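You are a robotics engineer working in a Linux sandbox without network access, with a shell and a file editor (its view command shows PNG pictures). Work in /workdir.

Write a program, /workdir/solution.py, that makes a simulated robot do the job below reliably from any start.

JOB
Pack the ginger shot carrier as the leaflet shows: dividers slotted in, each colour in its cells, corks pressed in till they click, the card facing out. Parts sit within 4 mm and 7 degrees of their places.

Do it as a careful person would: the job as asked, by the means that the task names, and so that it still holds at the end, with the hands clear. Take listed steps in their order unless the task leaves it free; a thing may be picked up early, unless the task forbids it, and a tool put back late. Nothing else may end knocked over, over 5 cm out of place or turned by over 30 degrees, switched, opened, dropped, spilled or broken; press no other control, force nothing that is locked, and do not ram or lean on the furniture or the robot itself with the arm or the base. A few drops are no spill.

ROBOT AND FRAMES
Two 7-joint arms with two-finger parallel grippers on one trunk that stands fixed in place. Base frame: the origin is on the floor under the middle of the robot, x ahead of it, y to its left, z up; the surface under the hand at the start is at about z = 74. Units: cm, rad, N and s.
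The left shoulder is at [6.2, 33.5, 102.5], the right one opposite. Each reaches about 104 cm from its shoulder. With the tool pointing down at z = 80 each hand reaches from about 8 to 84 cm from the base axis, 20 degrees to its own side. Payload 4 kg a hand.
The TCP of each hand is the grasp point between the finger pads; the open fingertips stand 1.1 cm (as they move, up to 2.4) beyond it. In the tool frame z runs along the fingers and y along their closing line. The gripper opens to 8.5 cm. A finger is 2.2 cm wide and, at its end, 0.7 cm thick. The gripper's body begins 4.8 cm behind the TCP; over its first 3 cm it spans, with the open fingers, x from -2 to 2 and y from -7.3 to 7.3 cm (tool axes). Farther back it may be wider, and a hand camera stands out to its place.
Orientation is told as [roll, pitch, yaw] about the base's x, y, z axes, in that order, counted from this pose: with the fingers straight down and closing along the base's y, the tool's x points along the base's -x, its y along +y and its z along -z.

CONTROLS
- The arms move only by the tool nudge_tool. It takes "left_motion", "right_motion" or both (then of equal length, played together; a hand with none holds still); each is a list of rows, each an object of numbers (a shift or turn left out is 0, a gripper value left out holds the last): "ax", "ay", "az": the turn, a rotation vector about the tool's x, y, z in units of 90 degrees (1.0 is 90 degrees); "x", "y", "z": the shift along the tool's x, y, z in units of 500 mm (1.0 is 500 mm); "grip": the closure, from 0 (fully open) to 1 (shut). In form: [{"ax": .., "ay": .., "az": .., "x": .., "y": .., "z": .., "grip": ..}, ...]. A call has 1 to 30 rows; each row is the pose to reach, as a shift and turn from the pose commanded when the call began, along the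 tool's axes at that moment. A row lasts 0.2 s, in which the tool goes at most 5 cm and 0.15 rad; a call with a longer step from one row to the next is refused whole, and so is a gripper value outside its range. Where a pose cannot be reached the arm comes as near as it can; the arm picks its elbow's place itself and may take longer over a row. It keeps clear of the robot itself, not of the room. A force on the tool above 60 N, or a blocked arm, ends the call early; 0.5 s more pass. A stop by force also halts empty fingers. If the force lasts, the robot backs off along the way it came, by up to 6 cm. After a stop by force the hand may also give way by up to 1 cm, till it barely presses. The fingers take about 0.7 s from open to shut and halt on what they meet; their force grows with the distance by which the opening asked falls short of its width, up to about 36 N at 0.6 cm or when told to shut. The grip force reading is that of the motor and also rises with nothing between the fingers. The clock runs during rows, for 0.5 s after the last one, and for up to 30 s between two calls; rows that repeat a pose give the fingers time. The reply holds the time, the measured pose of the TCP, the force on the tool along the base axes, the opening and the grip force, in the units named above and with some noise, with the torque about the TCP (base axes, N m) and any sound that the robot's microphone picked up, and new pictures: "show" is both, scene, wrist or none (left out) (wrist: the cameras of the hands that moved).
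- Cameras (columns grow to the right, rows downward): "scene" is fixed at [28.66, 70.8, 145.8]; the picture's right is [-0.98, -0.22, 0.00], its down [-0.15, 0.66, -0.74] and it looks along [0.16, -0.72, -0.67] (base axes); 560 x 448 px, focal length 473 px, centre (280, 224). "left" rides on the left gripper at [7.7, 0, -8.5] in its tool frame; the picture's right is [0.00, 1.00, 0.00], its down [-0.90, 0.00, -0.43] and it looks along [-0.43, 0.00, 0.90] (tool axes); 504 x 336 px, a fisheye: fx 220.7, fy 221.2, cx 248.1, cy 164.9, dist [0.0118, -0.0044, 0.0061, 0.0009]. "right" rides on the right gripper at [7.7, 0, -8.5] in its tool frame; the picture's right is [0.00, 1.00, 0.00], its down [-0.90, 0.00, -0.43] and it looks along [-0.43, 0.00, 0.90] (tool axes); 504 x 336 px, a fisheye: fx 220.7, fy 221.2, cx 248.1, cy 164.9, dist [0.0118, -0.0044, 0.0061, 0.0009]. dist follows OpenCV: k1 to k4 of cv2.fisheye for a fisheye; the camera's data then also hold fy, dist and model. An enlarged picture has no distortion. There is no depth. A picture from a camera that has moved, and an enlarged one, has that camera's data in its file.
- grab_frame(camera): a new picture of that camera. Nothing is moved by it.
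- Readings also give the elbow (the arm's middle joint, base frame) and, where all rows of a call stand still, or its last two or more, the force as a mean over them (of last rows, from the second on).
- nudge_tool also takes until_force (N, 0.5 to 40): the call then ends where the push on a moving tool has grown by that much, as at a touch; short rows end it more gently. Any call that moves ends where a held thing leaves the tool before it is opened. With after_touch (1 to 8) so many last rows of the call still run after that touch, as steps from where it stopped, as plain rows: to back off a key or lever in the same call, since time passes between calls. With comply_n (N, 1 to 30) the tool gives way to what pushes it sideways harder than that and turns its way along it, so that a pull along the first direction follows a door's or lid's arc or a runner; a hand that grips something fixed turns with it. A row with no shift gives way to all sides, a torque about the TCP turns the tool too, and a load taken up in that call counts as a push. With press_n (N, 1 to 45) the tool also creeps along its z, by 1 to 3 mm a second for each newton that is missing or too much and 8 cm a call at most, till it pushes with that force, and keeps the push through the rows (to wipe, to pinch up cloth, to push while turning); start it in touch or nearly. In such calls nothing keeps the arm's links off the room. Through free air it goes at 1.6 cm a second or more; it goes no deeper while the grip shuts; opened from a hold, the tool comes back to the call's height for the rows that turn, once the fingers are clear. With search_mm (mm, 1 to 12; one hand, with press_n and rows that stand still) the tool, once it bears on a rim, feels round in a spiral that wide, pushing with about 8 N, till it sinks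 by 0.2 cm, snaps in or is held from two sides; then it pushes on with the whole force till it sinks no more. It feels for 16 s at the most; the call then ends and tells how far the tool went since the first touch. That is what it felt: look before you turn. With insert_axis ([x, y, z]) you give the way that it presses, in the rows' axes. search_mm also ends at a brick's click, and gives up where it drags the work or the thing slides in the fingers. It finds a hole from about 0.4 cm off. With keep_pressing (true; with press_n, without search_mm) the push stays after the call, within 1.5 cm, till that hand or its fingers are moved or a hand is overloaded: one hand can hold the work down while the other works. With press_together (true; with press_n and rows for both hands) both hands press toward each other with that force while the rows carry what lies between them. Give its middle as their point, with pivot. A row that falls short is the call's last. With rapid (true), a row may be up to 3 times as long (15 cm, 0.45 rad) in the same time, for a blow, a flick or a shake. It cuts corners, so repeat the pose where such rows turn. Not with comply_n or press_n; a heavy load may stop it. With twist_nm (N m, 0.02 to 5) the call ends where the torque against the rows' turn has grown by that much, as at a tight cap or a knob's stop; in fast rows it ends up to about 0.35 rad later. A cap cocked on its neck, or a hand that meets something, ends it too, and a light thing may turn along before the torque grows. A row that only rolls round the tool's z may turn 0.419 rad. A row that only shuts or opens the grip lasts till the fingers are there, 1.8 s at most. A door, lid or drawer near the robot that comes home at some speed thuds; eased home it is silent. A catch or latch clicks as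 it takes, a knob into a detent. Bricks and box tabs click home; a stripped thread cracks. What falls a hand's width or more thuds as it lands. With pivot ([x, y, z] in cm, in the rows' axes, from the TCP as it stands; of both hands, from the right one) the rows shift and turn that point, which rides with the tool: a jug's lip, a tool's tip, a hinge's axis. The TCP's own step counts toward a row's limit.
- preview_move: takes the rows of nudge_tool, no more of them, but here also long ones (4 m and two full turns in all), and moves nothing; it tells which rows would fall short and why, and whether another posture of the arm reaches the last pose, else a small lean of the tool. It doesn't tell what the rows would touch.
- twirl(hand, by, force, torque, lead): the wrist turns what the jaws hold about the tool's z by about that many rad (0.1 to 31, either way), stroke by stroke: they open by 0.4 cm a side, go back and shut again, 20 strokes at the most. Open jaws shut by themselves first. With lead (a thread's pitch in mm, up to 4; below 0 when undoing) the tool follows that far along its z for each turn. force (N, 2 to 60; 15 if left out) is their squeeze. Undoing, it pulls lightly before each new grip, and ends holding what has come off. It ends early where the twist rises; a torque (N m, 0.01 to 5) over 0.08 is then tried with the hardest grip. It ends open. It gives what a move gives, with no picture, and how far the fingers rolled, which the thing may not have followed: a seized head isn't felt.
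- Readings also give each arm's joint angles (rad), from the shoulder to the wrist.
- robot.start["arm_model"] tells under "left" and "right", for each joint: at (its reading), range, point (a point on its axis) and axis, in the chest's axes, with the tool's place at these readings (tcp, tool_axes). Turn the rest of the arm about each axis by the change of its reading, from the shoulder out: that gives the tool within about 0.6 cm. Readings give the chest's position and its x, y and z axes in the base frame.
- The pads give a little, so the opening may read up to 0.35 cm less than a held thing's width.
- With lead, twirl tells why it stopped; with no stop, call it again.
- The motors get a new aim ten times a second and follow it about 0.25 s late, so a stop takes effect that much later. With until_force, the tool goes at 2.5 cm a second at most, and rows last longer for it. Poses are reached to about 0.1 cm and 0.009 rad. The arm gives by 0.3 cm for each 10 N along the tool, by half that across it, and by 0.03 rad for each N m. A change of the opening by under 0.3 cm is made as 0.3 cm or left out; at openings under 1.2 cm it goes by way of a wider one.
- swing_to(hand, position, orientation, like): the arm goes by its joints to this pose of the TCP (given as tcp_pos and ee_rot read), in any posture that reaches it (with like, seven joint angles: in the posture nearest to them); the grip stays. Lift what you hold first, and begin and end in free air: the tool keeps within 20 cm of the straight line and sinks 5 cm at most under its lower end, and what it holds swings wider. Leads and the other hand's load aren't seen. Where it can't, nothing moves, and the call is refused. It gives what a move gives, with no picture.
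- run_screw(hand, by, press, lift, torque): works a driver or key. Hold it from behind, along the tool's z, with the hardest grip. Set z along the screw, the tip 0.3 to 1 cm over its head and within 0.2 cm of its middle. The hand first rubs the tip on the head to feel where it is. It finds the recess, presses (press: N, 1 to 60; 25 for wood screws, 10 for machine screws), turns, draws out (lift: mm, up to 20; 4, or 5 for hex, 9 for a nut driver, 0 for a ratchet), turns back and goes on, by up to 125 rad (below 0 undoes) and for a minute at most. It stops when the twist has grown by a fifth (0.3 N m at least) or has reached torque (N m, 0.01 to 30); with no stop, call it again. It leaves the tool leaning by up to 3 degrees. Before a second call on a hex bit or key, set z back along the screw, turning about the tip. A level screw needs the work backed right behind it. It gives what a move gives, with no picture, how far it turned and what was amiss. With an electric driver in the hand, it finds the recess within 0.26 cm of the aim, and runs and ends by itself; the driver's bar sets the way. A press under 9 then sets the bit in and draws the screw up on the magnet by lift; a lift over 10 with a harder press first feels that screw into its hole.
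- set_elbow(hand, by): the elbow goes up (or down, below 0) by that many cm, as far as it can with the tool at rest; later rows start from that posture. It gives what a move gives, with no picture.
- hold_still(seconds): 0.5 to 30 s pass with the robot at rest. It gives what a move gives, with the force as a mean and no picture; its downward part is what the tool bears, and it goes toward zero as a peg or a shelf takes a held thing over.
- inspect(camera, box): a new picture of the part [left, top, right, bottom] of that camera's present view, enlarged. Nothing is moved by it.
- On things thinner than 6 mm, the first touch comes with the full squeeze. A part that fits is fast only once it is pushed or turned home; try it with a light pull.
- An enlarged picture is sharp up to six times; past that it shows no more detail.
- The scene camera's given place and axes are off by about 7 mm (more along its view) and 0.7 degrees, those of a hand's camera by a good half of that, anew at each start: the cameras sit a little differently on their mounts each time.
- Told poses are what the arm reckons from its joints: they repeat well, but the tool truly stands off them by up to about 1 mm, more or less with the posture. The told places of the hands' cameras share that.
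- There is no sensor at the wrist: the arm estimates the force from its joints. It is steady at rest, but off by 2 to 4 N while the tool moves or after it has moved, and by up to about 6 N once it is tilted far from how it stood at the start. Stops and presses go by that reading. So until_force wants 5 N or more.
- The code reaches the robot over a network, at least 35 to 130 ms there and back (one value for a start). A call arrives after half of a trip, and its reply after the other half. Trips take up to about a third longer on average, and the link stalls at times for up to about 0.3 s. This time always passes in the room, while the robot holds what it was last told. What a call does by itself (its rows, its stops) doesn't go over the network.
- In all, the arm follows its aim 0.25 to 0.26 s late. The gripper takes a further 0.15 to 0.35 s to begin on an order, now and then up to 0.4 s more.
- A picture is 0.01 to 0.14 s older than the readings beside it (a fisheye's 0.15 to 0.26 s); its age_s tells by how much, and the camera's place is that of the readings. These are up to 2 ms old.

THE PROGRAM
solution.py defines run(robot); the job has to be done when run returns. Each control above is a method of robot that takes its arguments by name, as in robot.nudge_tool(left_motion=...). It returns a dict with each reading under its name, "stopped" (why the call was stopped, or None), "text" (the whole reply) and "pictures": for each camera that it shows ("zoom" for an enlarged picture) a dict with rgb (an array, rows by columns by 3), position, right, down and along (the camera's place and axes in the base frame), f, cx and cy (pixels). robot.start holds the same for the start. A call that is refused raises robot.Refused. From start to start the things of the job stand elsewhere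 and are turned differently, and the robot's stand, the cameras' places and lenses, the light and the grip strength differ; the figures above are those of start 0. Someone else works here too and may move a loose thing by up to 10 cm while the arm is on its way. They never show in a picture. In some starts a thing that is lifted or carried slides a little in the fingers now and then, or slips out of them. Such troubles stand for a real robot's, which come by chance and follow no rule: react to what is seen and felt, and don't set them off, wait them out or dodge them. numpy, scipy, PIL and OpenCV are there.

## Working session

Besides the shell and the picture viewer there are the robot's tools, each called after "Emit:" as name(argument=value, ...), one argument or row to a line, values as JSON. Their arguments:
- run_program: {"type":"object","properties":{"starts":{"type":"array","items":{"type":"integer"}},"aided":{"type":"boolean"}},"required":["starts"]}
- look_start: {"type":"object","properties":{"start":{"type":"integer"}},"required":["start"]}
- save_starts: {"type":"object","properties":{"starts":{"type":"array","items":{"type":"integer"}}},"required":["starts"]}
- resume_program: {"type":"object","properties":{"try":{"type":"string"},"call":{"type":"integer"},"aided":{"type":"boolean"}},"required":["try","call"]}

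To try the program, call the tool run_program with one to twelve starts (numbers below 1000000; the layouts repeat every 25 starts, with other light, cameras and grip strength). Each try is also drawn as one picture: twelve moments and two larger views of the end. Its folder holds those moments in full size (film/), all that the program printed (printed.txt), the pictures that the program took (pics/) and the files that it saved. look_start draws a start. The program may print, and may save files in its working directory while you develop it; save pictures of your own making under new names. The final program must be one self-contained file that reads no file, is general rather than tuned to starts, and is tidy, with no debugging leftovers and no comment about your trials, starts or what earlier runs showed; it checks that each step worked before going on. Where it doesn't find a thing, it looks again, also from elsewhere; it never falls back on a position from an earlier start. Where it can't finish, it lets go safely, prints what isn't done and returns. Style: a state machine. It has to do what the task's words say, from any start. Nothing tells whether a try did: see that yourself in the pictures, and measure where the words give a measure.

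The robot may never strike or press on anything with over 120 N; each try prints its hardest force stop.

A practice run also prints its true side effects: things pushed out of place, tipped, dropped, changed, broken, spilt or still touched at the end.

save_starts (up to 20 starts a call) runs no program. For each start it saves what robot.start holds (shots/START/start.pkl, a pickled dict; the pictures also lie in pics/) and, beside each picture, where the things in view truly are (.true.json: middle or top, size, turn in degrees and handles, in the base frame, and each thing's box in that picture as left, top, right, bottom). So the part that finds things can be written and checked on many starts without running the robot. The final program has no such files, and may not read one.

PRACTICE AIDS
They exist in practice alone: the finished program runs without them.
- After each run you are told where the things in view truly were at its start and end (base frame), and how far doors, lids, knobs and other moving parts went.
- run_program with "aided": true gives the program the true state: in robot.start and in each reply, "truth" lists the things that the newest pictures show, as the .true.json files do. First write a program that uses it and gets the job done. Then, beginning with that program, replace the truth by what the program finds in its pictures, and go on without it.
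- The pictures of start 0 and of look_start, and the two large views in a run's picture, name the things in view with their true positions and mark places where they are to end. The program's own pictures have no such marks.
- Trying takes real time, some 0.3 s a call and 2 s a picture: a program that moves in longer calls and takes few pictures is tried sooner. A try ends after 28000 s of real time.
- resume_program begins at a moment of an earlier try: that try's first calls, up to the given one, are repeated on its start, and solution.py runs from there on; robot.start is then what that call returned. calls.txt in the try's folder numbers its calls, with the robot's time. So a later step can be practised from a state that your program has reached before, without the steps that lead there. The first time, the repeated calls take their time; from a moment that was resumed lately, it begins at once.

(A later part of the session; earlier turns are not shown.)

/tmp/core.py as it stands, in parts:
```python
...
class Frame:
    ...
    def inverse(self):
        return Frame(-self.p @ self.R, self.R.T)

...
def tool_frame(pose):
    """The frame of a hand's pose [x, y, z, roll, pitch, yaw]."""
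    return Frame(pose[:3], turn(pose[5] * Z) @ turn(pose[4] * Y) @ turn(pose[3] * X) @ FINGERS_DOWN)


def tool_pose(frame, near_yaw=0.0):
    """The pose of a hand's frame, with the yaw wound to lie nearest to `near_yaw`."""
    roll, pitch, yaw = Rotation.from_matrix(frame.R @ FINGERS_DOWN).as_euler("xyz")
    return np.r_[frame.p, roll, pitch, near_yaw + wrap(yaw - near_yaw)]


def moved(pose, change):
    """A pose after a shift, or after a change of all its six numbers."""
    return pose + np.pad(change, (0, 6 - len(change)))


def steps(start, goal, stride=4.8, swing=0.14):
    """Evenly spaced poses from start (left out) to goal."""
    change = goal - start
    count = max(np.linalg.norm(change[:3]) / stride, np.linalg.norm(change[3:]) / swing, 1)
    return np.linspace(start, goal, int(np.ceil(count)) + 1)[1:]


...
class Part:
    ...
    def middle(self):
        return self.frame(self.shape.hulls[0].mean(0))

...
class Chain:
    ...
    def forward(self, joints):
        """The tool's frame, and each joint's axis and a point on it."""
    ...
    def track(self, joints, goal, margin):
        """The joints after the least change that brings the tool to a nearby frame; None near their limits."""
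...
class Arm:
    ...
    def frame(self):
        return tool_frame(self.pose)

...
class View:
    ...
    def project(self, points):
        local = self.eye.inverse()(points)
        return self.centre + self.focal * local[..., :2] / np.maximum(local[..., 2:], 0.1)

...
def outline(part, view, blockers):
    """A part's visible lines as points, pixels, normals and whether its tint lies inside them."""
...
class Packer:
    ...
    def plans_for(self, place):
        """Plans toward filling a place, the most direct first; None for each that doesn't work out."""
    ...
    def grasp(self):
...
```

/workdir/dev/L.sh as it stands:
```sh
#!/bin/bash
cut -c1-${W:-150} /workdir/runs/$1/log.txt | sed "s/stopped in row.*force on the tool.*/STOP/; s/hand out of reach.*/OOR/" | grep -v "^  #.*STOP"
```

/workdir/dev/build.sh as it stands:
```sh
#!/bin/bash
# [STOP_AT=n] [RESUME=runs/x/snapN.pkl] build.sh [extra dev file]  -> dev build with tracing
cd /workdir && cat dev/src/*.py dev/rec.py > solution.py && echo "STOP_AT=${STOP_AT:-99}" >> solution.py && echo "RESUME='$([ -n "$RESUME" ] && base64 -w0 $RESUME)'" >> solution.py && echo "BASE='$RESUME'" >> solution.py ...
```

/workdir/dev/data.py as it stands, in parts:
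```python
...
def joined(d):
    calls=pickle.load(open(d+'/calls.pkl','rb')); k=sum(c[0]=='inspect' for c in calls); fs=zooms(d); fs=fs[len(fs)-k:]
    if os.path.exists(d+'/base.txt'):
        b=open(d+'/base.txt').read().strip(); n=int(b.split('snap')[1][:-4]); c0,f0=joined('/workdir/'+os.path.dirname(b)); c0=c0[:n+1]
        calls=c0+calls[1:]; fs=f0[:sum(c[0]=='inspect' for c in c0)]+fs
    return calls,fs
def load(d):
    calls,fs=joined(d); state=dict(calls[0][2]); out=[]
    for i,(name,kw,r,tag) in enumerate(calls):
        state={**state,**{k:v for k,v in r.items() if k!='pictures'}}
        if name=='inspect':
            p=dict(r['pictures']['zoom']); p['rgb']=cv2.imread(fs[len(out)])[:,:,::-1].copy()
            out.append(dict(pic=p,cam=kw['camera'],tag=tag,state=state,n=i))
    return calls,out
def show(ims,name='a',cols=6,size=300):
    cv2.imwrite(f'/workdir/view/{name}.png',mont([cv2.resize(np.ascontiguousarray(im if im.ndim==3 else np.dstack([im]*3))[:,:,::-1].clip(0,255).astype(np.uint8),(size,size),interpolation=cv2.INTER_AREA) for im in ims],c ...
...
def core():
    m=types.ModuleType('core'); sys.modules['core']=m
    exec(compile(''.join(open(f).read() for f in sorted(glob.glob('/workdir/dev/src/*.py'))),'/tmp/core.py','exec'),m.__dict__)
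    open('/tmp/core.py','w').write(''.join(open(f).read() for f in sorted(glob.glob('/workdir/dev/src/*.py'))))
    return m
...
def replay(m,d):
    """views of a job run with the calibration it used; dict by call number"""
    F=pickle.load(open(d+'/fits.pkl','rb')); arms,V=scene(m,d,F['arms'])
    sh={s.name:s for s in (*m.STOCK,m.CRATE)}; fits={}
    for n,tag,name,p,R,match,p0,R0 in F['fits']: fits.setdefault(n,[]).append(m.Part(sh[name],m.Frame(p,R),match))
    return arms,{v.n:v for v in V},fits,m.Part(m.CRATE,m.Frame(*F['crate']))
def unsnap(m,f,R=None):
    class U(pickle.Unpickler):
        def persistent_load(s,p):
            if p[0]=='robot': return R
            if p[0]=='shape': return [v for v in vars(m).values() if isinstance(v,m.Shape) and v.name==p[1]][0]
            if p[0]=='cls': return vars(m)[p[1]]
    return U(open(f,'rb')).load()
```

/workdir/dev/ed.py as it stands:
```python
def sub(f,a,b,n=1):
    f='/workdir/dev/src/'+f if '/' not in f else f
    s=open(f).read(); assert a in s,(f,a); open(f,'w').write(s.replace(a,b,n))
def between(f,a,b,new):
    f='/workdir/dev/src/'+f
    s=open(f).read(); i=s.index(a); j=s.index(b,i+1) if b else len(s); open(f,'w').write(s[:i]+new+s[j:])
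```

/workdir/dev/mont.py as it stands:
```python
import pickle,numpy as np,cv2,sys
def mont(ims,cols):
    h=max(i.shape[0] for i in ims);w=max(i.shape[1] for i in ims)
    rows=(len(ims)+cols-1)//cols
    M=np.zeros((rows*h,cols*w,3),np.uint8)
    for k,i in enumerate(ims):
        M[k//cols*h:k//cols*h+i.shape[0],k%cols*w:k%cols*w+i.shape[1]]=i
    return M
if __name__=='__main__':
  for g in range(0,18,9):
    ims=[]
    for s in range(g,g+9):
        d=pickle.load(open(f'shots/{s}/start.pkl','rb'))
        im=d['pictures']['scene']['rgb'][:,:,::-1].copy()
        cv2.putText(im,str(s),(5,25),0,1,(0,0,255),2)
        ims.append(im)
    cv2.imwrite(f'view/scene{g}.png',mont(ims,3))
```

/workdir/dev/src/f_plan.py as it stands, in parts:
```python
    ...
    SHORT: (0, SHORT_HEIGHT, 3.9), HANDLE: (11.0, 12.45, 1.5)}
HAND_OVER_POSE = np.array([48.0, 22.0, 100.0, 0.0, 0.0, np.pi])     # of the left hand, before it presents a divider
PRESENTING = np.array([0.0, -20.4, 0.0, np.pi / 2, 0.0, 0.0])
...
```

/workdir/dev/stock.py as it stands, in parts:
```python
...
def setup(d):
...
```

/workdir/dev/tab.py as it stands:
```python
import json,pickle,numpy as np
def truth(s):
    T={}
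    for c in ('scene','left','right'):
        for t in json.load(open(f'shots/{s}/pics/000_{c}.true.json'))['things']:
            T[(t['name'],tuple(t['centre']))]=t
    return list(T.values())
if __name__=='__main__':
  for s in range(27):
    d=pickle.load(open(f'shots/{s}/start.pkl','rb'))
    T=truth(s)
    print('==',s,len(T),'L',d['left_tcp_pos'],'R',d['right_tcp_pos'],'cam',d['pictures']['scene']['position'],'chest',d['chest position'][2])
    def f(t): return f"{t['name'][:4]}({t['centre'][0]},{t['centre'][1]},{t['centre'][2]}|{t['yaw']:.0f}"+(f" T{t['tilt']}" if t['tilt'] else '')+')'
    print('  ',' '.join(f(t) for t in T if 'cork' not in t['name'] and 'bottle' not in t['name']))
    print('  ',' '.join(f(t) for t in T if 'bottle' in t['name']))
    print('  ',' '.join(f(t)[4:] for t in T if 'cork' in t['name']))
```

```bash
cd /workdir/dev && cat > /tmp/ho2.py <<'E'
from data import *
import itertools
m=core(); d='/workdir/runs/027_start13'
P=unsnap(m,d+'/snap426.pkl'); calls,_=joined(d)
g,t=P.arms; pl=P.planner
def path(arm,way,j=np.array(m.PARK_POSTURE)):
    J=[]
    for a,b in zip(way,way[1:]):
        for p in m.steps(a,b,5,.2):
            j=arm.chain.track(j,m.tool_frame(p),-9)
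            if j is None: return -9,None
            J.append(j)
    J=np.array(J); mg=np.minimum(J-arm.chain.limits[:,0],arm.chain.limits[:,1]-J); mg[:,3]=np.minimum(mg[:,3],J[:,3]-.3)
    return mg.min().round(2),mg.min(0).argmin()
# exact park joints
def park(arm):
    j=np.array(m.PARK_POSTURE)
    f=arm.chain.forward(j)[0]; p0=m.tool_pose(f,arm.mirror[5]*np.pi/2)
    for p in m.steps(p0,m.PARK_POSE*arm.mirror,2,.1): j=arm.chain.track(j,m.tool_frame(p),-9)
    return j
for x,y,z in itertools.product((38,42,45,48),(22,18,14),(98,100)):
    H=np.array([x,y,z,0,0,np.pi]); gv=path(g,[m.PARK_POSE,H,H+m.PRESENTING],park(g)); out=[]
    for dx,yaw,roll in itertools.product((5.3,-5.3),(0,-np.pi),(0,.2,-.2)):
        G=np.array([x+dx,y-22,z+1,roll,0,yaw]); out.append(path(t,[m.PARK_POSE*t.mirror,m.moved(G,6*m.tool_frame(G).R[:,2]*-1),G],park(t))[0])
    print(x,y,z,gv,np.array(out))
E
./P /tmp/ho2.py
```

```text
38 22 98 (np.float64(0.26), np.int64(3)) [0.58 0.66 0.34 0.6  0.37 0.62 0.66 0.68 0.43 0.66 0.45 0.63]
38 22 100 (np.float64(0.26), np.int64(3)) [0.52 0.66 0.28 0.54 0.31 0.59 0.61 0.67 0.37 0.62 0.39 0.61]
38 18 98 (np.float64(0.26), np.int64(3)) [0.62 0.55 0.4  0.64 0.43 0.61 0.66 0.62 0.48 0.66 0.49 0.62]
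38 18 100 (np.float64(0.26), np.int64(3)) [0.56 0.56 0.34 0.58 0.37 0.59 0.64 0.62 0.42 0.65 0.43 0.6 ]
38 14 98 (np.float64(0.28), np.int64(3)) [0.65 0.44 0.45 0.65 0.49 0.61 0.66 0.47 0.53 0.66 0.53 0.59]
38 14 100 (np.float64(0.29), np.int64(3)) [0.59 0.44 0.4  0.61 0.43 0.59 0.65 0.47 0.47 0.65 0.47 0.6 ]
42 22 98 (np.float64(0.39), np.int64(3)) [0.53 0.63 0.29 0.56 0.33 0.61 0.64 0.67 0.4  0.65 0.43 0.62]
42 22 100 (np.float64(0.39), np.int64(3)) [0.47 0.63 0.23 0.49 0.26 0.58 0.59 0.67 0.34 0.6  0.37 0.6 ]
42 18 98 (np.float64(0.39), np.int64(3)) [0.57 0.53 0.36 0.6  0.39 0.61 0.66 0.59 0.46 0.66 0.48 0.62]
42 18 100 (np.float64(0.39), np.int64(3)) [0.51 0.53 0.3  0.54 0.33 0.58 0.62 0.59 0.4  0.63 0.42 0.6 ]
42 14 98 (np.float64(0.41), np.int64(3)) [0.61 0.43 0.41 0.63 0.45 0.6  0.66 0.46 0.5  0.66 0.52 0.62]
42 14 100 (np.float64(0.41), np.int64(3)) [0.55 0.43 0.35 0.57 0.39 0.58 0.65 0.46 0.45 0.65 0.46 0.6 ]
45 22 98 (np.float64(0.49), np.int64(3)) [0.48 0.6  0.24 0.51 0.28 0.6  0.62 0.67 0.38 0.64 0.41 0.62]
45 22 100 (np.float64(0.49), np.int64(3)) [0.42 0.6  0.17 0.45 0.21 0.57 0.56 0.67 0.32 0.58 0.35 0.6 ]
45 18 98 (np.float64(0.49), np.int64(3)) [0.53 0.52 0.31 0.56 0.35 0.6  0.65 0.57 0.43 0.65 0.46 0.62]
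45 18 100 (np.float64(0.49), np.int64(3)) [0.47 0.52 0.25 0.49 0.29 0.57 0.6  0.58 0.38 0.61 0.4  0.6 ]
45 14 98 (np.float64(0.51), np.int64(3)) [0.57 0.42 0.38 0.59 0.42 0.6  0.66 0.45 0.48 0.66 0.51 0.62]
45 14 100 (np.float64(0.51), np.int64(3)) [0.51 0.42 0.32 0.53 0.35 0.57 0.62 0.45 0.43 0.63 0.45 0.59]
48 22 98 (np.float64(0.59), np.int64(3)) [0.43 0.58 0.17 0.45 0.21 0.59 0.59 0.67 0.35 0.61 0.38 0.62]
48 22 100 (np.float64(0.59), np.int64(3)) [0.36 0.58 0.1  0.39 0.13 0.56 0.53 0.67 0.29 0.55 0.32 0.59]
48 18 98 (np.float64(0.59), np.int64(3)) [0.48 0.5  0.26 0.51 0.3  0.59 0.63 0.56 0.41 0.65 0.44 0.61]
48 18 100 (np.float64(0.59), np.int64(3)) [0.42 0.5  0.19 0.44 0.23 0.55 0.57 0.56 0.35 0.58 0.38 0.59]
48 14 98 (np.float64(0.61), np.int64(3)) [0.52 0.41 0.33 0.55 0.37 0.59 0.65 0.44 0.46 0.65 0.49 0.61]
48 14 100 (np.float64(0.61), np.int64(3)) [0.46 0.41 0.27 0.48 0.31 0.55 0.6  0.44 0.4  0.61 0.43 0.59]
```

```bash
cd /workdir/dev && python3 - <<'E'
from ed import *
sub('f_plan.py','HAND_OVER_POSE = np.array([48.0, 22.0, 100.0, 0.0, 0.0, np.pi])     #','HAND_OVER_POSE = np.array([45.0, 17.0, 98.5, 0.0, 0.0, np.pi])      #')
E
STOP_AT=3 RESUME=runs/027_start13/snap426.pkl ./build.sh; sed -n '420,428p' ../runs/027_start13/calls.txt | cut -c1-100
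```

```text
1982 solution.py
420 592.9 s nudge_tool
421 597.6 s nudge_tool
422 601.6 s nudge_tool
423 601.7 s inspect
424 602.5 s nudge_tool
425 604.2 s nudge_tool
426 604.3 s inspect
427 607.9 s nudge_tool
428 608.0 s inspect
```

Emit:
resume_program(
  try="027_start13",
  call=426,
  aided=true,
)

```text
start 13: the program ran to its end; ended at 688 s after 51 calls; force stops 0; side effects: none; picture: runs/028_start13/film.png
truly, at the start (base frame, cm): short divider middle [58.0, 29.0, 78.1], turned -90.0 degrees; short divider middle [58.0, 15.0, 78.1], turned -90.0 degrees; handle divider middle [67.0, 22.0, 81.2], turned -90.0 degrees; ginger shot bottle middle [41.0, 4.6, 79.6], turned -86.0 degrees; ginger shot bottle middle [62.5, 14.7, 79.6], turned -56.0 degrees; turmeric shot bottle middle [59.0, -43.1, 79.6], turned 80.0 degrees; turmeric shot bottle middle [45.3, -33.2, 79.6], turned 12.0 degrees; beetroot shot bottle middle [43.4, -17.2, 79.6], turned 96.0 degrees; beetroot shot bottle middle [45.4, -42.5, 79.6], turned 117.0 degrees; label card middle [67.5, -4.0, 77.6], turned -90.0 degrees; cork stopper middle [51.6, -33.5, 76.3], turned -18.0 degrees; cork stopper middle [56.4, -28.3, 76.3], turned 13.0 degrees; cork stopper middle [76.5, -32.7, 75.3], turned 117.0 degrees; cork stopper middle [54.1, -22.8, 76.3], turned 9.0 degrees; cork stopper middle [57.1, -33.6, 76.3], turned 88.0 degrees; cork stopper middle [71.0, -26.4, 76.3], turned -61.0 degrees
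truly, at the end (base frame, cm): short divider middle [53.1, -1.5, 78.7], turned 0.0 degrees; short divider middle [53.1, -6.6, 78.7], turned 0.0 degrees; handle divider middle [53.1, -4.1, 81.8], turned -90.0 degrees; ginger shot bottle middle [41.0, 4.6, 79.6], turned -86.0 degrees; ginger shot bottle middle [62.7, 14.8, 79.6], turned -61.0 degrees; turmeric shot bottle middle [59.0, -43.1, 79.6], turned 80.0 degrees; turmeric shot bottle middle [45.3, -33.2, 79.6], turned 12.0 degrees; beetroot shot bottle middle [43.4, -17.2, 79.6], turned 96.0 degrees; beetroot shot bottle middle [45.4, -42.5, 79.6], turned 117.0 degrees; label card middle [67.5, -4.0, 77.6], turned -90.0 degrees; cork stopper middle [51.6, -33.5, 76.3], turned -18.0 degrees; cork stopper middle [56.4, -28.3, 76.3], turned 13.0 degrees; cork stopper middle [76.5, -32.7, 75.3], turned 117.0 degrees; cork stopper middle [54.1, -22.8, 76.3], turned 9.0 degrees; cork stopper middle [57.1, -33.6, 76.3], turned 88.0 degrees; cork stopper middle [71.0, -26.4, 76.3], turned -61.0 degrees
Not packed: ginger bottle, ginger bottle, turmeric bottle, turmeric bottle, beetroot bottle, beetroot bottle, cork, cork, cork, cork, cork, cork, card
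```

```bash
cd /workdir/dev && W=190 ./L.sh 028_start13; STOP_AT=3 RESUME=runs/025_start7/snap184.pkl ./build.sh
```

```text
== choose->GRASP #426 t604 cpu0.1 [2] left hand[69.69 22.29 76.05] T72.2 m0.53 grasp[64.58 23.58 79.38  0.11  0.    1.61] o2.5 packs=False HAND-OVER
   fit#428 hand[69.73 22.26 76.05] T72.2 m0.64 |err[ 0.03  0.06 -0.05] T72 d[ 0.04 -0.03 -0.  ] rot[-0.    0.01 -0.06]
   fit#430 hand[69.78 22.25 76.05] T72.2 m0.76 |err[ 0.08  0.05 -0.05] T72 d[ 0.04 -0.01 -0.  ] rot[-0.    0.   -0.12]
   grip#432 0.00 -> 1.48 f28.0
== grasp->HAND_OVER #432 t613 cpu0.1 
   fit#436 hand[46.34 -6.35 93.24] T12.6 m0.58 |err[-0.06 -0.15  0.04] T13 d[-0.09 -0.18  0.03] rot[-1.47  0.   -1.1 ]
   fit#438 hand[46.39 -6.14 93.24] T12.6 m0.46 |err[-0.01  0.06  0.04] T13 d[ 0.04  0.21 -0.  ] rot[ 0.04 -0.01 -0.3 ]
   fit#440 hand[46.43 -6.16 93.24] T12.6 m0.54 |err[0.03 0.04 0.04] T13 d[ 0.04 -0.02 -0.  ] rot[ 0.03 -0.   -0.19]
   grip#442 0.00 -> 0.48 f25.8
   grip#443 2.55 -> 2.52 f0.2
== hand_over->CARRY #445 t639 cpu0.2 
== carry->INSERT #446 t642 cpu0.0 
   fit#447 hand[53.12 -4.04 88.96] T0.1 m0.79 |err[-0.08 -0.04 -0.04] T0 d[-0.04  0.04 -0.09] rot[ 0.07  0.   -0.05]
   fit#447 crat[53.03 -3.99 77.69] T0.0 m0.66 d[-0.02 -0.03  0.01] rot[ 0.    0.   -0.35]
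   fit#456 hand[53.01 -4.01 88.3 ] T0.2 m0.80 |err[-0.09 -0.01 -0.1 ] T0 d[-0.05  0.04 -0.14] rot[-0.21  0.06 -0.04]
   fit#456 crat[53.01 -3.97 77.69] T0.0 m0.65 d[-0.01  0.02  0.01] rot[ 0.   -0.   -0.21]
   fit#461 hand[53.   -3.96 88.3 ] T0.1 m0.80 |err[-0.1  -0.06 -0.  ] T0 d[-0.05  0.03 -0.12] rot[-0.15  0.09 -0.05]
   fit#461 crat[52.98 -4.   77.7 ] T0.0 m0.65 d[-0.03 -0.03  0.02] rot[0.   0.   0.08]
   move#463 e[ 0.02 -0.06 -0.03  0.    0.2   0.  ] F[-0.3 -0.2  2.8] M[ 0.39 -0.01  0.13] o0.48 None
   fit#464 hand[53.02 -4.02 85.96] T0.9 m0.81 |err[-0.08 -0.02  0.16] T0 d[-0.05  0.04  0.08] rot[ 1.87  0.16 -0.03]
   move#466 e[ 0.02 -0.06 -0.04  0.   -0.2   0.  ] F[ 0.3 -0.4  1.8] M[0.27 0.08 0.24] o0.48 None
   move#467 e[ 0.03 -0.02  0.91  0.   -0.1   0.  ] F[ 1.  -0.9  3.2] M[0.24 0.31 0.33] o0.48 STOP
   grip#468 1.40 -> 1.4 f0.1
== insert->CHECK #469 t669 cpu0.6 
   fit#471 hand[53.05 -4.01 81.73] T0.4 m0.53 |err[-0.05  0.09 -0.07] T0 d[-0.02 -0.05  0.02] rot[ 0.69 -0.24  0.31]
== check->CHOOSE #476 t685 cpu0.4 
== finish->DONE #477 t688 cpu0.0 
1982 solution.py
```

Emit:
resume_program(
  try="025_start7",
  call=184,
  aided=true,
)

```text
start 7: the program ran to its end; ended at 474 s after 103 calls; force stops 0; side effects: none; picture: runs/029_start7/film.png
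truly, at the start (base frame, cm): short divider middle [53.0, 39.0, 78.1], turned -90.0 degrees; short divider middle [53.0, 25.0, 78.1], turned -90.0 degrees; handle divider middle [62.0, 32.0, 81.2], turned -90.0 degrees; ginger shot bottle middle [36.5, 5.7, 79.6], turned 170.0 degrees; ginger shot bottle middle [32.9, 34.3, 79.6], turned 51.0 degrees; turmeric shot bottle middle [44.5, -24.2, 79.6], turned 21.0 degrees; turmeric shot bottle middle [50.0, -17.9, 79.6], turned -101.0 degrees; beetroot shot bottle middle [46.1, 29.8, 79.6], turned 72.0 degrees; beetroot shot bottle middle [54.0, -25.9, 79.6], turned -165.0 degrees; label card middle [62.5, 6.0, 77.6], turned -90.0 degrees; cork stopper middle [30.5, -9.3, 76.3], turned -22.0 degrees; cork stopper middle [68.7, -13.0, 75.4], turned -91.0 degrees; cork stopper middle [38.9, -10.8, 76.3], turned 72.0 degrees; cork stopper middle [72.7, -22.9, 75.3], turned 120.0 degrees; cork stopper middle [43.6, -30.8, 76.3], turned -44.0 degrees; cork stopper middle [45.4, -36.7, 75.4], turned 172.0 degrees
truly, at the end (base frame, cm): short divider middle [48.0, 3.4, 78.7], turned 0.0 degrees; short divider middle [48.0, 8.6, 78.7], turned 0.0 degrees; handle divider middle [48.0, 6.0, 81.8], turned -90.0 degrees; ginger shot bottle middle [36.5, 5.7, 79.6], turned 170.0 degrees; ginger shot bottle middle [32.9, 34.3, 79.6], turned 51.0 degrees; turmeric shot bottle middle [44.5, -24.2, 79.6], turned 21.0 degrees; turmeric shot bottle middle [50.0, -17.9, 79.6], turned -101.0 degrees; beetroot shot bottle middle [40.9, 33.3, 76.9], turned 53.0 degrees; beetroot shot bottle middle [54.0, -25.9, 79.6], turned -165.0 degrees; label card middle [62.5, 6.0, 77.6], turned -90.0 degrees; cork stopper middle [30.5,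 -9.3, 76.3], turned -22.0 degrees; cork stopper middle [68.7, -13.0, 75.4], turned -91.0 degrees; cork stopper middle [38.9, -10.8, 76.3], turned 72.0 degrees; cork stopper middle [72.7, -22.9, 75.3], turned 120.0 degrees; cork stopper middle [43.6, -30.8, 76.3], turned -44.0 degrees; cork stopper middle [45.4, -36.7, 75.4], turned 172.0 degrees
Not packed: ginger bottle, ginger bottle, turmeric bottle, turmeric bottle, beetroot bottle, beetroot bottle, cork, cork, cork, cork, cork, cork, card
```

```bash
cd /workdir/dev && W=190 ./L.sh 029_start7 | grep -v "fit#.*crat"
```

```text
== choose->GRASP #184 t324 cpu0.2 [1] left shor[48.82 24.48 76.09] T98.7 m0.66 grasp[50.89 27.78 77.67 -0.15  0.    0.95] o7.3 packs=False HAND-OVER
   fit#186 shor[48.86 24.49 76.09] T98.7 m0.80 |err[ 0.06 -0.01 -0.01] T98 d[ 0.04  0.01 -0.  ] rot[ 0.    0.   -0.29]
   fit#188 shor[48.85 24.51 76.09] T98.7 m0.84 |err[ 0.05  0.01 -0.01] T98 d[-0.01  0.02 -0.  ] rot[0.01 0.   0.09]
   grip#190 0.00 -> 6.19 f34.8
== grasp->HAND_OVER #190 t334 cpu0.1 
   fit#194 shor[48.96 -5.31 98.44] T0.3 m0.81 |err[-0.04 -0.11  0.04] T0 d[-0.01 -0.21  0.  ] rot[ 0.04  0.07 -4.55]
   fit#196 shor[48.98 -5.15 98.44] T0.3 m0.53 |err[-0.02 -0.05  0.04] T0 d[ 0.02  0.15 -0.  ] rot[-0.   -0.02 -0.35]
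   fit#198 shor[48.99 -5.13 98.44] T0.3 m0.53 |err[-0.01  0.07  0.04] T0 d[ 0.01  0.02 -0.  ] rot[-0.   -0.01 -0.24]
   grip#200 0.00 -> 0.49 f32.9
   grip#201 7.30 -> 7.36 f0.0
== hand_over->CARRY #203 t362 cpu0.2 
== carry->INSERT #204 t364 cpu0.0 
   fit#205 shor[47.96  8.52 84.52] T0.4 m0.81 |err[-0.04  0.02 -0.18] T1 d[ 0.01  0.   -0.24] rot[-0.44 -0.13  0.01]
   fit#218 shor[47.94  8.64 84.12] T0.2 m0.81 |err[-0.06  0.04 -0.18] T0 d[ 0.02  0.   -0.22] rot[-0.59 -0.35 -0.  ]
   move#220 e[ 0.02 -0.02 -0.02  0.    0.    0.  ] F[-0.6 -0.4 -0.7] M[ 0.03 -0.06  0.08] o0.49 None
   fit#221 shor[47.97  8.62 82.68] T0.2 m0.87 |err[-0.03  0.02 -0.22] T0 d[ 0.02 -0.   -0.22] rot[-0.61 -0.48 -0.01]
   move#223 e[ 0.03  0.02 -0.02  0.    0.    0.  ] F[-0.4 -1.3  0. ] M[ 0.11 -0.1   0.15] o0.49 None
   move#224 e[-0.03  0.    0.71  0.    0.    0.  ] F[-0.4 -2.7  1. ] M[ 0.27 -0.1   0.06] o0.49 STOP
   grip#225 1.40 -> 1.4 f0.0
== insert->CHECK #226 t392 cpu0.4 
   fit#229 shor[47.98  8.58 78.72] T0.1 m0.67 |err[-0.02 -0.02  0.02] T0 d[ 0.   -0.06  0.12] rot[ 0.09 -0.04  0.12]
== check->CHOOSE #233 t403 cpu0.2 
== choose->GRASP #233 t403 cpu0.1 [2] left hand[62.01 32.02 81.13] T0.0 m0.62 grasp[62.   30.52 87.6  -0.   -0.    1.56] o2.1 packs=True goal[47.94  6.06 75.5 ] T0.00 yaw1.57
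   fit#235 hand[62.   32.07 81.13] T0.0 m0.77 |err[ 0.    0.07 -0.07] T0 d[-0.01  0.05  0.  ] rot[-0.01  0.01  0.97]
   fit#237 hand[61.97 32.01 81.13] T0.0 m0.77 |err[-0.03  0.01 -0.07] T0 d[-0.03 -0.06 -0.  ] rot[-0.    0.    1.06]
   grip#239 0.00 -> 0.49 f33.4
== grasp->CARRY #239 t412 cpu0.1 
== carry->INSERT #241 t417 cpu0.0 
   fit#242 hand[47.85  6.02 88.97] T0.5 m0.78 |err[-0.05  0.02 -0.33] T1 d[-0.02  0.01 -0.19] rot[-0.2   0.09 -0.05]
   fit#251 hand[47.99  5.95 88.79] T0.1 m0.75 |err[-0.01 -0.05 -0.01] T0 d[-0.02 -0.03  0.16] rot[-0.25  0.22 -0.01]
   fit#256 hand[48.01  6.05 88.12] T0.2 m0.75 |err[-0.09  0.05 -0.38] T0 d[-0.02  0.   -0.24] rot[-0.3   0.15 -0.11]
   move#261 e[ 0.03 -0.01 -0.02  0.2   0.    0.  ] F[1.4 0.2 0.7] M[-0.02  0.35  0.07] o0.49 None
   fit#262 hand[48.01  5.96 86.26] T0.1 m0.81 |err[ 0.01 -0.04  0.06] T0 d[-0.   -0.03  0.23] rot[ 0.18  0.12 -0.09]
   fit#265 hand[47.99  5.98 89.43] T0.2 m0.75 |err[-0.01 -0.02  0.03] T0 d[-0.02 -0.03  0.13] rot[-0.28  0.19 -0.02]
   fit#272 hand[47.98  6.05 88.16] T0.2 m0.76 |err[-0.02  0.05 -0.34] T0 d[-0.02  0.   -0.22] rot[-0.3   0.11 -0.06]
   move#274 e[ 0.   -0.01  0.02  0.    0.    0.  ] F[0.8 0.1 0.5] M[-0.12  0.17  0.17] o0.49 None
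   fit#275 hand[47.99  6.   86.27] T0.0 m0.79 |err[-0.01  0.    0.07] T0 d[-0.01 -0.03  0.21] rot[-0.02  0.24 -0.09]
   move#277 e[ 0.01 -0.04 -0.02  0.    0.    0.  ] F[ 0.  -0.2  0.6] M[-0.03 -0.06  0.11] o0.49 None
   move#278 e[-0.03  0.04  0.58  0.2   0.    0.  ] F[-0.1 -0.2  0.5] M[-0.02  0.11  0.16] o0.49 STOP
   grip#279 1.40 -> 1.4 f0.0
== insert->CHECK #280 t463 cpu1.2 
   fit#282 hand[47.96  6.03 81.82] T0.2 m0.67 |err[-0.04  0.03  0.02] T0 d[0.02 0.02 0.09] rot[ 0.3  -0.14 -0.51]
== check->CHOOSE #286 t471 cpu0.2 
== finish->DONE #287 t474 cpu0.0 
```

View /workdir/runs/029_start7/film.png

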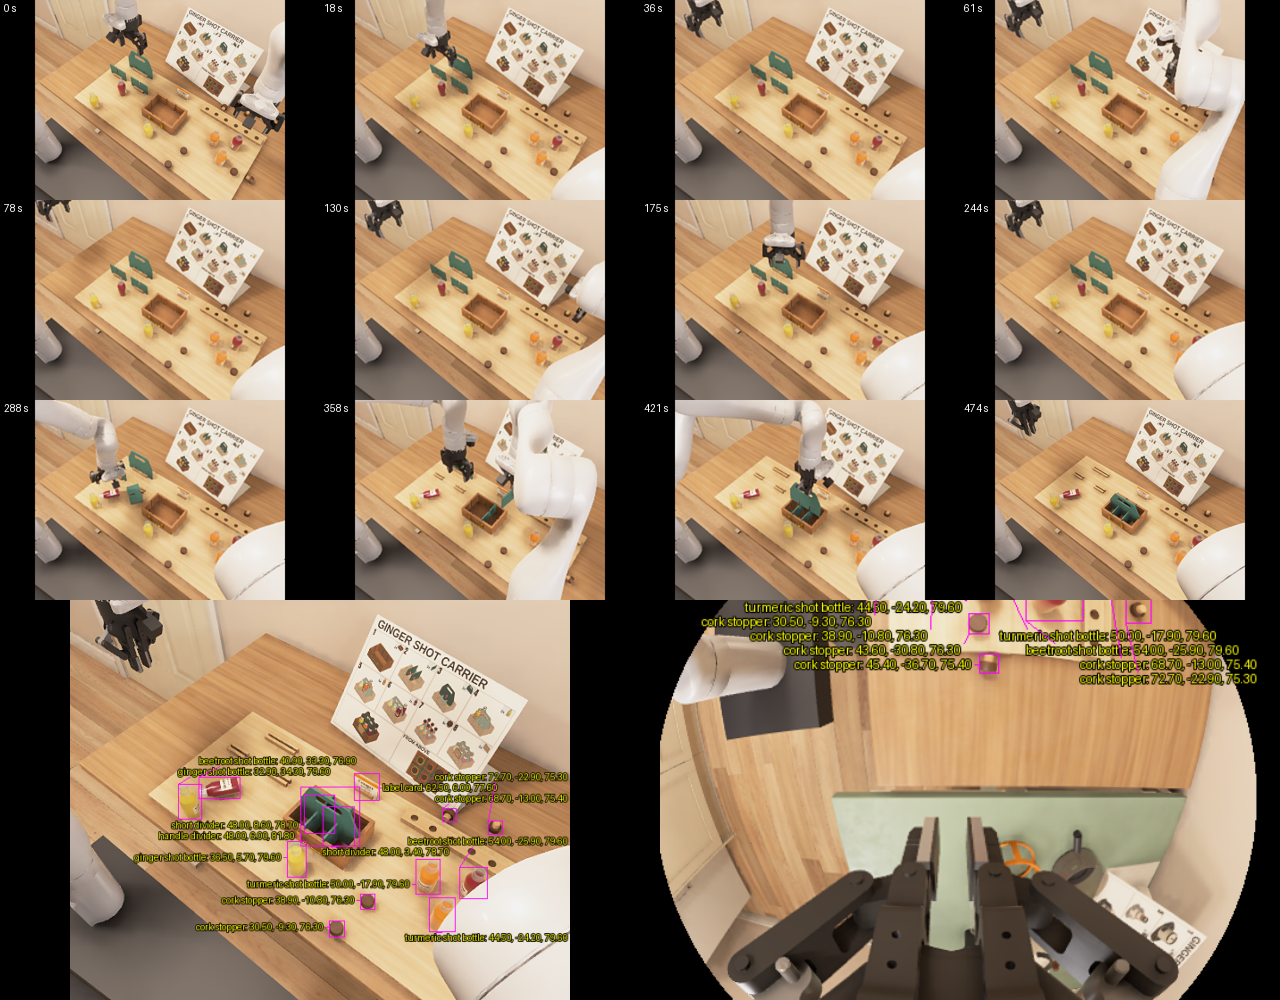

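```bash
cd /workdir/dev && cat > /tmp/l7.py <<'E'
from data import *
m=core(); d='/workdir/runs/025_start7'
arms,V,fits,crate=replay(m,d)
P=unsnap(m,d+'/snap127.pkl'); S=P.scene
cork=[p for p in S.loose if p.shape is m.CORK and abs(p.middle[0]-68.8)<1][0]
print(cork.frame.p,cork.frame.R[:,2],cork.middle,cork.match); print(S.leaflet.frame.p,S.leaflet.frame.yaw,S.leaflet.frame.tilt,S.leaflet.match)
print(S.leaflet.frame.inverse()(cork.middle),S.leaflet.frame.inverse()(cork.frame.p))
ims=[]
for n in sorted(V):
    if 118<n<=127:
        v=V[n]; im=cv2.resize(v.rgb,None,fx=2,fy=2,interpolation=cv2.INTER_CUBIC)
        for u in m.outline(cork,v,[])[1]: cv2.circle(im,tuple(((u+.5)*2).astype(int)),2,(0,0,255),-1)
        for a,b in(((0,-21,0),(0,-15,0)),((0,-21,0),-21*m.Y+6*m.LEAFLET_LEAN)):
            for u in v.project(S.leaflet.frame(np.linspace(a,b,20))): cv2.circle(im,tuple(((u+.5)*2).astype(int)),2,(255,0,0),-1)
        ims.append(im)
show(ims,cols=3,size=520)
E
./P /tmp/l7.py; cat mock.py | head -70
```

```text
[ 67.406 -12.94   75.314] [ 1.    -0.018  0.002] [ 69.495 -12.977  75.317] 0.8445640204894972
[73.73   6.984 74.358] -0.16416251314771713 0.008424122226483713 0.9475053095704427
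[ -0.907 -20.384   0.997] [ -2.975 -20.689   1.011]
"""Kinematic dry run of the state machine on the 25 layouts, with vision replaced by the truth."""
import os; os.chdir('/workdir')
from data import *
import time,tab,traceback
from dataclasses import replace
m=core()
class Mock:
    class Refused(Exception): pass
    def __init__(s,start):
        s.start=start; s.rd={k:v for k,v in start.items()}; s.t=0; s.short=0; s.swings=0
        chest=m.Frame(start['chest position'],np.array(start['chest axes']).T)
        s.ch={h:m.Chain(start['arm_model'][h],chest) for h in('left','right')}
        s.q={h:np.array(start[h+'_joint angles']) for h in s.ch}
        s.f={h:m.tool_frame(np.r_[start[h+'_tcp_pos'],start[h+'_ee_rot']]) for h in s.ch}
    def out(s,h,text='',stopped=None):
        p=m.tool_pose(s.f[h]); s.rd.update({h+'_tcp_pos':p[:3],h+'_ee_rot':p[3:],h+'_joint angles':s.q[h],'text':text,'stopped':stopped}); return dict(s.rd)
    def nudge_tool(s,**k):
        h='left' if 'left_motion' in k else 'right'; f0=s.f[h]; s.t+=.5
        assert len(k[h+'_motion'])<=30
        for r in k[h+'_motion']:
            f=f0@m.Frame(50*np.array([r['x'],r['y'],r['z']]),m.turn(np.pi/2*np.array([r['ax'],r['ay'],r['az']])))
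            assert np.linalg.norm(f.p-s.f[h].p)<5 and np.linalg.norm(m.turn_vector(f.R@s.f[h].R.T))<.15
            q=s.ch[h].track(s.q[h],f,0); s.t+=.2
            if q is None: s.short+=1; return s.out(h,'out of reach')
            s.q[h],s.f[h]=q,f
            if 'grip' in r: s.rd[h+'_opening']=(1-r['grip'])*8.5 if r['grip']<1 else s.P.plan.grasp.width
        return s.out(h,'heard: snap')
    def swing_to(s,hand,position,orientation,like):
        f=m.tool_frame(np.r_[position,orientation]); q=np.array(like); f0=s.ch[hand].forward(q)[0]
        for p in m.steps(m.tool_pose(f0,orientation[2]),np.r_[position,orientation]): q=s.ch[hand].track(q,m.tool_frame(p),0)
        s.t+=np.abs(q-s.q[hand]).max()*3; s.swings+=1
        s.q[hand],s.f[hand]=q,f; return s.out(hand)
class V:
    def __init__(s,arm): s.tool=arm.frame
m.Arm.look=lambda s,t,r:V(s)
def dry(n,verbose=False):
    st=pickle.load(open(f'shots/{n}/start.pkl','rb')); R=Mock(st); T=truth_parts(m,tab.truth(n))
    rng=np.random.default_rng(n)
    for t in T: t.match=1
    C=[t for t in T if t.shape is m.CARD][0].frame.p-[14.5,0,0]
    m.find_crate=lambda v,h:m.Part(m.CRATE,m.placed(C)); m.fit=lambda p,*a,**k:replace(p,match=1)
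    def fl(s,v): lp,ly=pickle.load(open('dev/leaflets.pkl','rb')).get(n,([25,3,-.6],0)); s.leaflet=m.Part(m.LEAFLET,m.placed(C+lp,ly)); s.loose=T
    m.Scene.find_leaflet=fl; m.Scene.drop_absent=lambda s,v:None; m.Scene.take_stock=lambda s,v,b=():None
    P=R.P=m.Packer(R); log=[]; ch=P.choose; go=P.go
    def choose():
        t=time.process_time(); r=ch(); dt=time.process_time()-t
        if r is m.State.GRASP:
            p=P.plan; log.append(f"{p.arm.side[0].upper() if p.packs else '('+p.arm.side[0]}{p.part.shape.name[:2]}"+(f"p{p.grasp.pose[4]:.1f}" if abs(p.grasp.pose[4])>.01 else '')+('' if p.packs else ')')+(f"[{dt:.0f}s]" if dt>5 else ''))
            if verbose: print(log[-1],p.part.middle,p.grasp.pose,p.goal.p,p.goal_yaw,p.arm.joints)
        elif P.place: log.append('FAIL '+P.place.shape.name)
        return r
    P.choose=choose
    try: P.run()
    except Exception: print(traceback.format_exc()[-900:])
    print(n,f't{R.t:.0f} short{R.short} swings{R.swings}',' '.join(log),flush=True)
    return P
m.print=lambda *a:None
if __name__=='__main__':
    for n in sys.argv[1:]: dry(int(n),len(sys.argv)==2)
```

View /workdir/view/a.png

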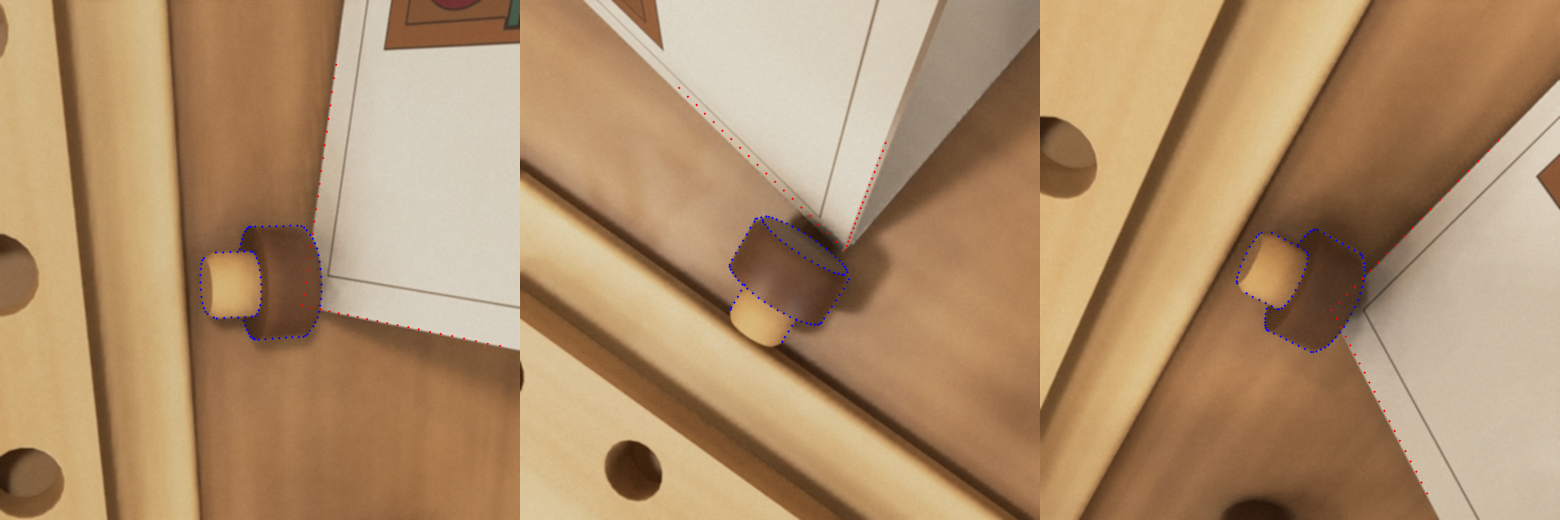

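```bash
cd /workdir/dev && cat > /tmp/l7b.py <<'E'
from data import *
import time
m=core(); d='/workdir/runs/025_start7'
P=unsnap(m,d+'/snap127.pkl'); S=P.scene
print(pickle.load(open('leaflets.pkl','rb')))
cork=[p for p in S.loose if p.shape is m.CORK and abs(p.middle[0]-68.8)<1][0]
S.loose=[p for p in S.loose if p is cork or p.shape is m.CARD]
t=time.time(); p=next(p for p in P.plans_for(P.places[-2]) if p); print(time.time()-t,p.arm.side,p.grasp.pose,p.grasp.opening,p.goal.p,p.goal.tilt,p.goal_yaw)
E
./P /tmp/l7b.py
```

```text
{0: (array([24.404,  1.685, -0.627]), np.float64(-0.08147001927534421)), 1: (array([25.892,  1.047, -0.546]), np.float64(-0.1655060558375987)), 2: (array([26.398,  0.606, -0.665]), np.float64(-0.0888482050311446)), 3: (array([23.739, 10.529, -0.514]), np.float64(0.0391044440395112)), 4: (array([25.497, -1.   , -0.654]), np.float64(0.1499007861799878)), 5: (array([25.316,  1.768, -0.562]), np.float64(-0.1292934530484505)), 6: (array([23.255,  1.15 , -0.561]), np.float64(0.17870889823427574)), 7: (array([22.641,  1.213, -0.628]), np.float64(-0.14568576411187117)), 8: (array([25.258,  2.379, -0.593]), np.float64(-0.035104682797059486)), 9: (array([24.872,  2.15 , -0.655]), np.float64(-0.06473868105128948)), 10: (array([23.772,  4.606, -0.597]), np.float64(0.09501059125067045)), 11: (array([23.075,  7.072, -0.696]), np.float64(-0.05174872122306138)), 12: (array([27.274,  5.259, -0.58 ]), np.float64(0.06785328847532347)), 13: (array([21.853,  6.832, -0.578]), np.float64(0.03191671626414293)), 14: (array([24.958, 11.313, -0.503]), np.float64(-0.009995230134920983)), 15: (array([23.207,  0.737, -0.583]), np.float64(-0.09250057017878358)), 18: (array([25.265,  0.756, -0.587]), np.float64(0.0855693144881929)), 19: (array([25.94 , -2.389, -0.548]), np.float64(-0.1873632452382109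)), 20: (array([24.566,  7.2  , -0.69 ]), np.float64(-0.07584556912101227)), 21: (array([24.051,  3.035, -0.586]), np.float64(-0.14444523935791184)), 22: (array([24.427,  2.859, -0.561]), np.float64(0.08585911710549425)), 23: (array([25.957, -4.447, -0.67 ]), np.float64(0.07355311211284085)), 24: (array([22.644,  6.443, -0.558]), np.float64(-0.1338073995424093))}
0.3644678592681885 right [ 69.305 -12.974  77.055   0.     -0.     -0.018] 4.38 [ 46.896 -13.943  76.34 ] 1.5707963267948966 -0.017739176869500106
```

```bash
cd /workdir && ls runs | tr '\n' ' '; cat dev/stock.py; grep -l leaflets.pkl dev/*.py
```

```text
002_start1 004_start7 005_start0 006_start0 007_start0 008_start0 009_start0 010_start0 011_start1 011_start11 011_start12 011_start14 011_start17 011_start2 011_start3 011_start8 012_start12 013_start12 014_start0 014_start16 014_start19 014_start5 015_start17 015_start3 016_start12 016_start17 017_start12 017_start16 017_start20 017_start24 018_start12 018_start20 019_start16 019_start22 019_start4 020_start4 021_start1 021_start10 021_start18 021_start23 021_start5 021_start6 021_start8 021_start9 022_start23 023_start23 024_start23 025_start13 025_start7 026_start13 027_start13 028_start13 029_start7 """stock.py run... : replay the first survey + study views offline, print what is found against the truth"""
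import sys; sys.path.insert(0,'/workdir/dev')
import os; os.chdir('/workdir')
from data import *
import tab,time
m=core()
def setup(d):
    arms,V,fits,crate=replay(m,d); n=int(d.split('start')[1]); T=truth_parts(m,tab.truth(n%25))
    C=[t for t in T if t.shape is m.CARD][0].frame.p-[14.5,0,0]
    groups=[]
    for v in V.values():
        if v.tag not in('survey','study'):
            if groups: break
            continue
        if not groups or v.tag!=groups[-1][-1].tag or (v.tag=='study' and len(groups[-1])==3): groups.append([])
        groups[-1].append(v)
    first=[l for l in open(d+'/log.txt') if l.startswith('== find_crate')][0]
    p=np.array(first.split('[')[1].split(']')[0].split(),float)
    S=m.Scene(m.Part(m.CRATE,m.placed(p))); S.find_leaflet(groups[0])
    for t in T: t.frame.p+=p-C
    return S,groups,T
def rep(parts,T,all=False):
    out=[]
    for p in parts:
        cen=lambda p:p.frame(np.vstack(p.shape.hulls)[:,2].max()/2*m.Z)
        t=min(T,key=lambda t:np.linalg.norm(cen(t)-cen(p))); e=np.linalg.norm(cen(t)-cen(p)); a=np.degrees(abs(t.frame.tilt-p.frame.tilt))
        bad=t.shape is not p.shape or e>.35 or a>8
        if bad or all or not p.studied or t.frame.tilt>.05: out.append(f"{'BAD:' if bad else ''}{p.shape.name[:2]}{'' if p.studied else '?'}({p.middle[0]:.0f},{p.middle[1]:.0f})T{np.degrees(p.frame.tilt):.0f} m{p.match:.2f} e{e:.1f} a{a:.0f};")
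    return ' '.join(out)
if __name__=='__main__':
  for d in sys.argv[1:]:
   for d in sorted(glob.glob('runs/'+d)):
    S,G,T=setup(d); t=time.process_time(); S.take_stock(G[0]); dt=time.process_time()-t
    print(d[5:],f'{dt:.0f}s miss{sum(S.missing(s) for s in m.STOCK)}',rep(S.loose,T))
    for g in G[1:]:
        if g[0].tag!='study': break
        old=S.loose=[p for p in S.loose if p.studied][:]; k=len(old); S.take_stock(g); print('      close:',rep(S.loose[k:],T,True),flush=True)
        for p in S.loose: p.studied=True
dev/leaf.py
dev/mock.py
```

```bash
cd /workdir/dev && cat leaf.py; cat > /tmp/lf.py <<'E'
from stock import *
for d in sorted(glob.glob('runs/0[12][0-9]_*')):
    if not os.path.exists(d+'/fits.pkl') or os.path.exists(d+'/base.txt'): continue
    try: S,G,T=setup(d)
    except Exception as e: print(d,'x',e); continue
    L=S.leaflet
    print(d[5:],L and (L.frame.p-S.origin.p,round(L.frame.yaw,3),round(L.frame.tilt,3),round(L.match,2)),flush=True)
E
./P /tmp/lf.py 2>&1 | sed 's/np.float64//g; s/array//g'
```

```text
"""fit the leaflet in each layout's scene picture -> dev/leaflets.pkl"""
import sys; sys.path.insert(0,'/workdir/dev')
from data import *
import tab
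m=core()
class SV(m.View):
    def __init__(s,p):
        s.fr=m.camera_frame(p); s.tool=m.Frame((0,0,500)); s.focal=p['f']; s.centre=np.array([p['cx'],p['cy']])-.5
        s.size=np.array(p['rgb'].shape[1::-1]); s.log_rgb=np.log(p['rgb'].astype(np.float32)+12); s.blurred={}; s.fingers=[]; s.rgb=p['rgb']
    eye=property(lambda s:s.fr)
out={}; ims=[]
for n in range(25):
    st=pickle.load(open(f'shots/{n}/start.pkl','rb')); T=truth_parts(m,tab.truth(n)); C=[t for t in T if t.shape is m.CARD][0].frame.p-[14.5,0,0]
    v=SV(st['pictures']['scene']); S=m.Scene(m.Part(m.CRATE,m.placed(C))); S.find_leaflet([v])
    if S.leaflet: out[n]=(S.leaflet.frame.p-C,S.leaflet.frame.yaw); print(n,out[n][0].round(1),round(out[n][1],2),round(S.leaflet.match,2))
    else: print(n,None)
    ims.append(overlay(m,v,[S.leaflet] if S.leaflet else [],sc=1))
pickle.dump(out,open('dev/leaflets.pkl','wb')); show(ims,'a',5,360)
runs/015_start17 x core.Frame() argument after * must be an iterable, not NoneType
runs/015_start3 x core.Frame() argument after * must be an iterable, not NoneType
016_start12 (([27.331,  4.759, -0.358]), (0.068), (0.018), (0.72))
016_start17 (([23.822, -5.255, -0.804]), (0.115), (0.046), (0.63))
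017_start12 (([27.404,  5.113, -0.788]), (0.075), (0.013), (0.93))
017_start16 (([28.246,  0.581, -0.628]), (0.027), (0.001), (0.85))
017_start20 (([25.297,  7.379, -0.436]), (-0.071), (0.024), (0.82))
017_start24 (([23.77 ,  5.825, -0.48 ]), (-0.129), (0.003), (0.9))
018_start12 (([27.355,  5.066, -0.724]), (0.076), (0.003), (0.9))
018_start20 (([25.213,  7.288, -0.518]), (-0.068), (0.007), (0.94))
019_start16 (([28.3  ,  0.662, -0.647]), (0.023), (0.001), (0.95))
019_start22 (([25.352,  0.454, -0.439]), (0.081), (0.003), (0.95))
019_start4 (([24.604,  1.589, -0.575]), (0.149), (0.0), (0.9))
021_start1 (([25.721,  1.835, -0.587]), (-0.157), (0.003), (0.97))
021_start10 (([23.004,  4.226, -0.644]), (0.101), (0.013), (0.88))
021_start18 (([25.257,  1.608, -0.534]), (0.087), (0.012), (0.87))
021_start23 (([25.277, -4.935, -0.689]), (0.079), (0.011), (0.9))
021_start5 (([25.194,  1.602, -0.422]), (-0.125), (0.015), (0.95))
021_start6 (([24.728, -0.681, -0.488]), (0.166), (0.008), (0.95))
021_start8 (([26.038,  0.954, -0.651]), (-0.026), (0.001), (0.89))
021_start9 (([25.346,  2.127, -0.508]), (-0.052), (0.011), (0.92))
025_start13 (([22.833,  6.646, -0.665]), (0.016), (0.018), (0.91))
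025_start7 (([25.751,  0.965, -0.543]), (-0.164), (0.009), (0.95))
```

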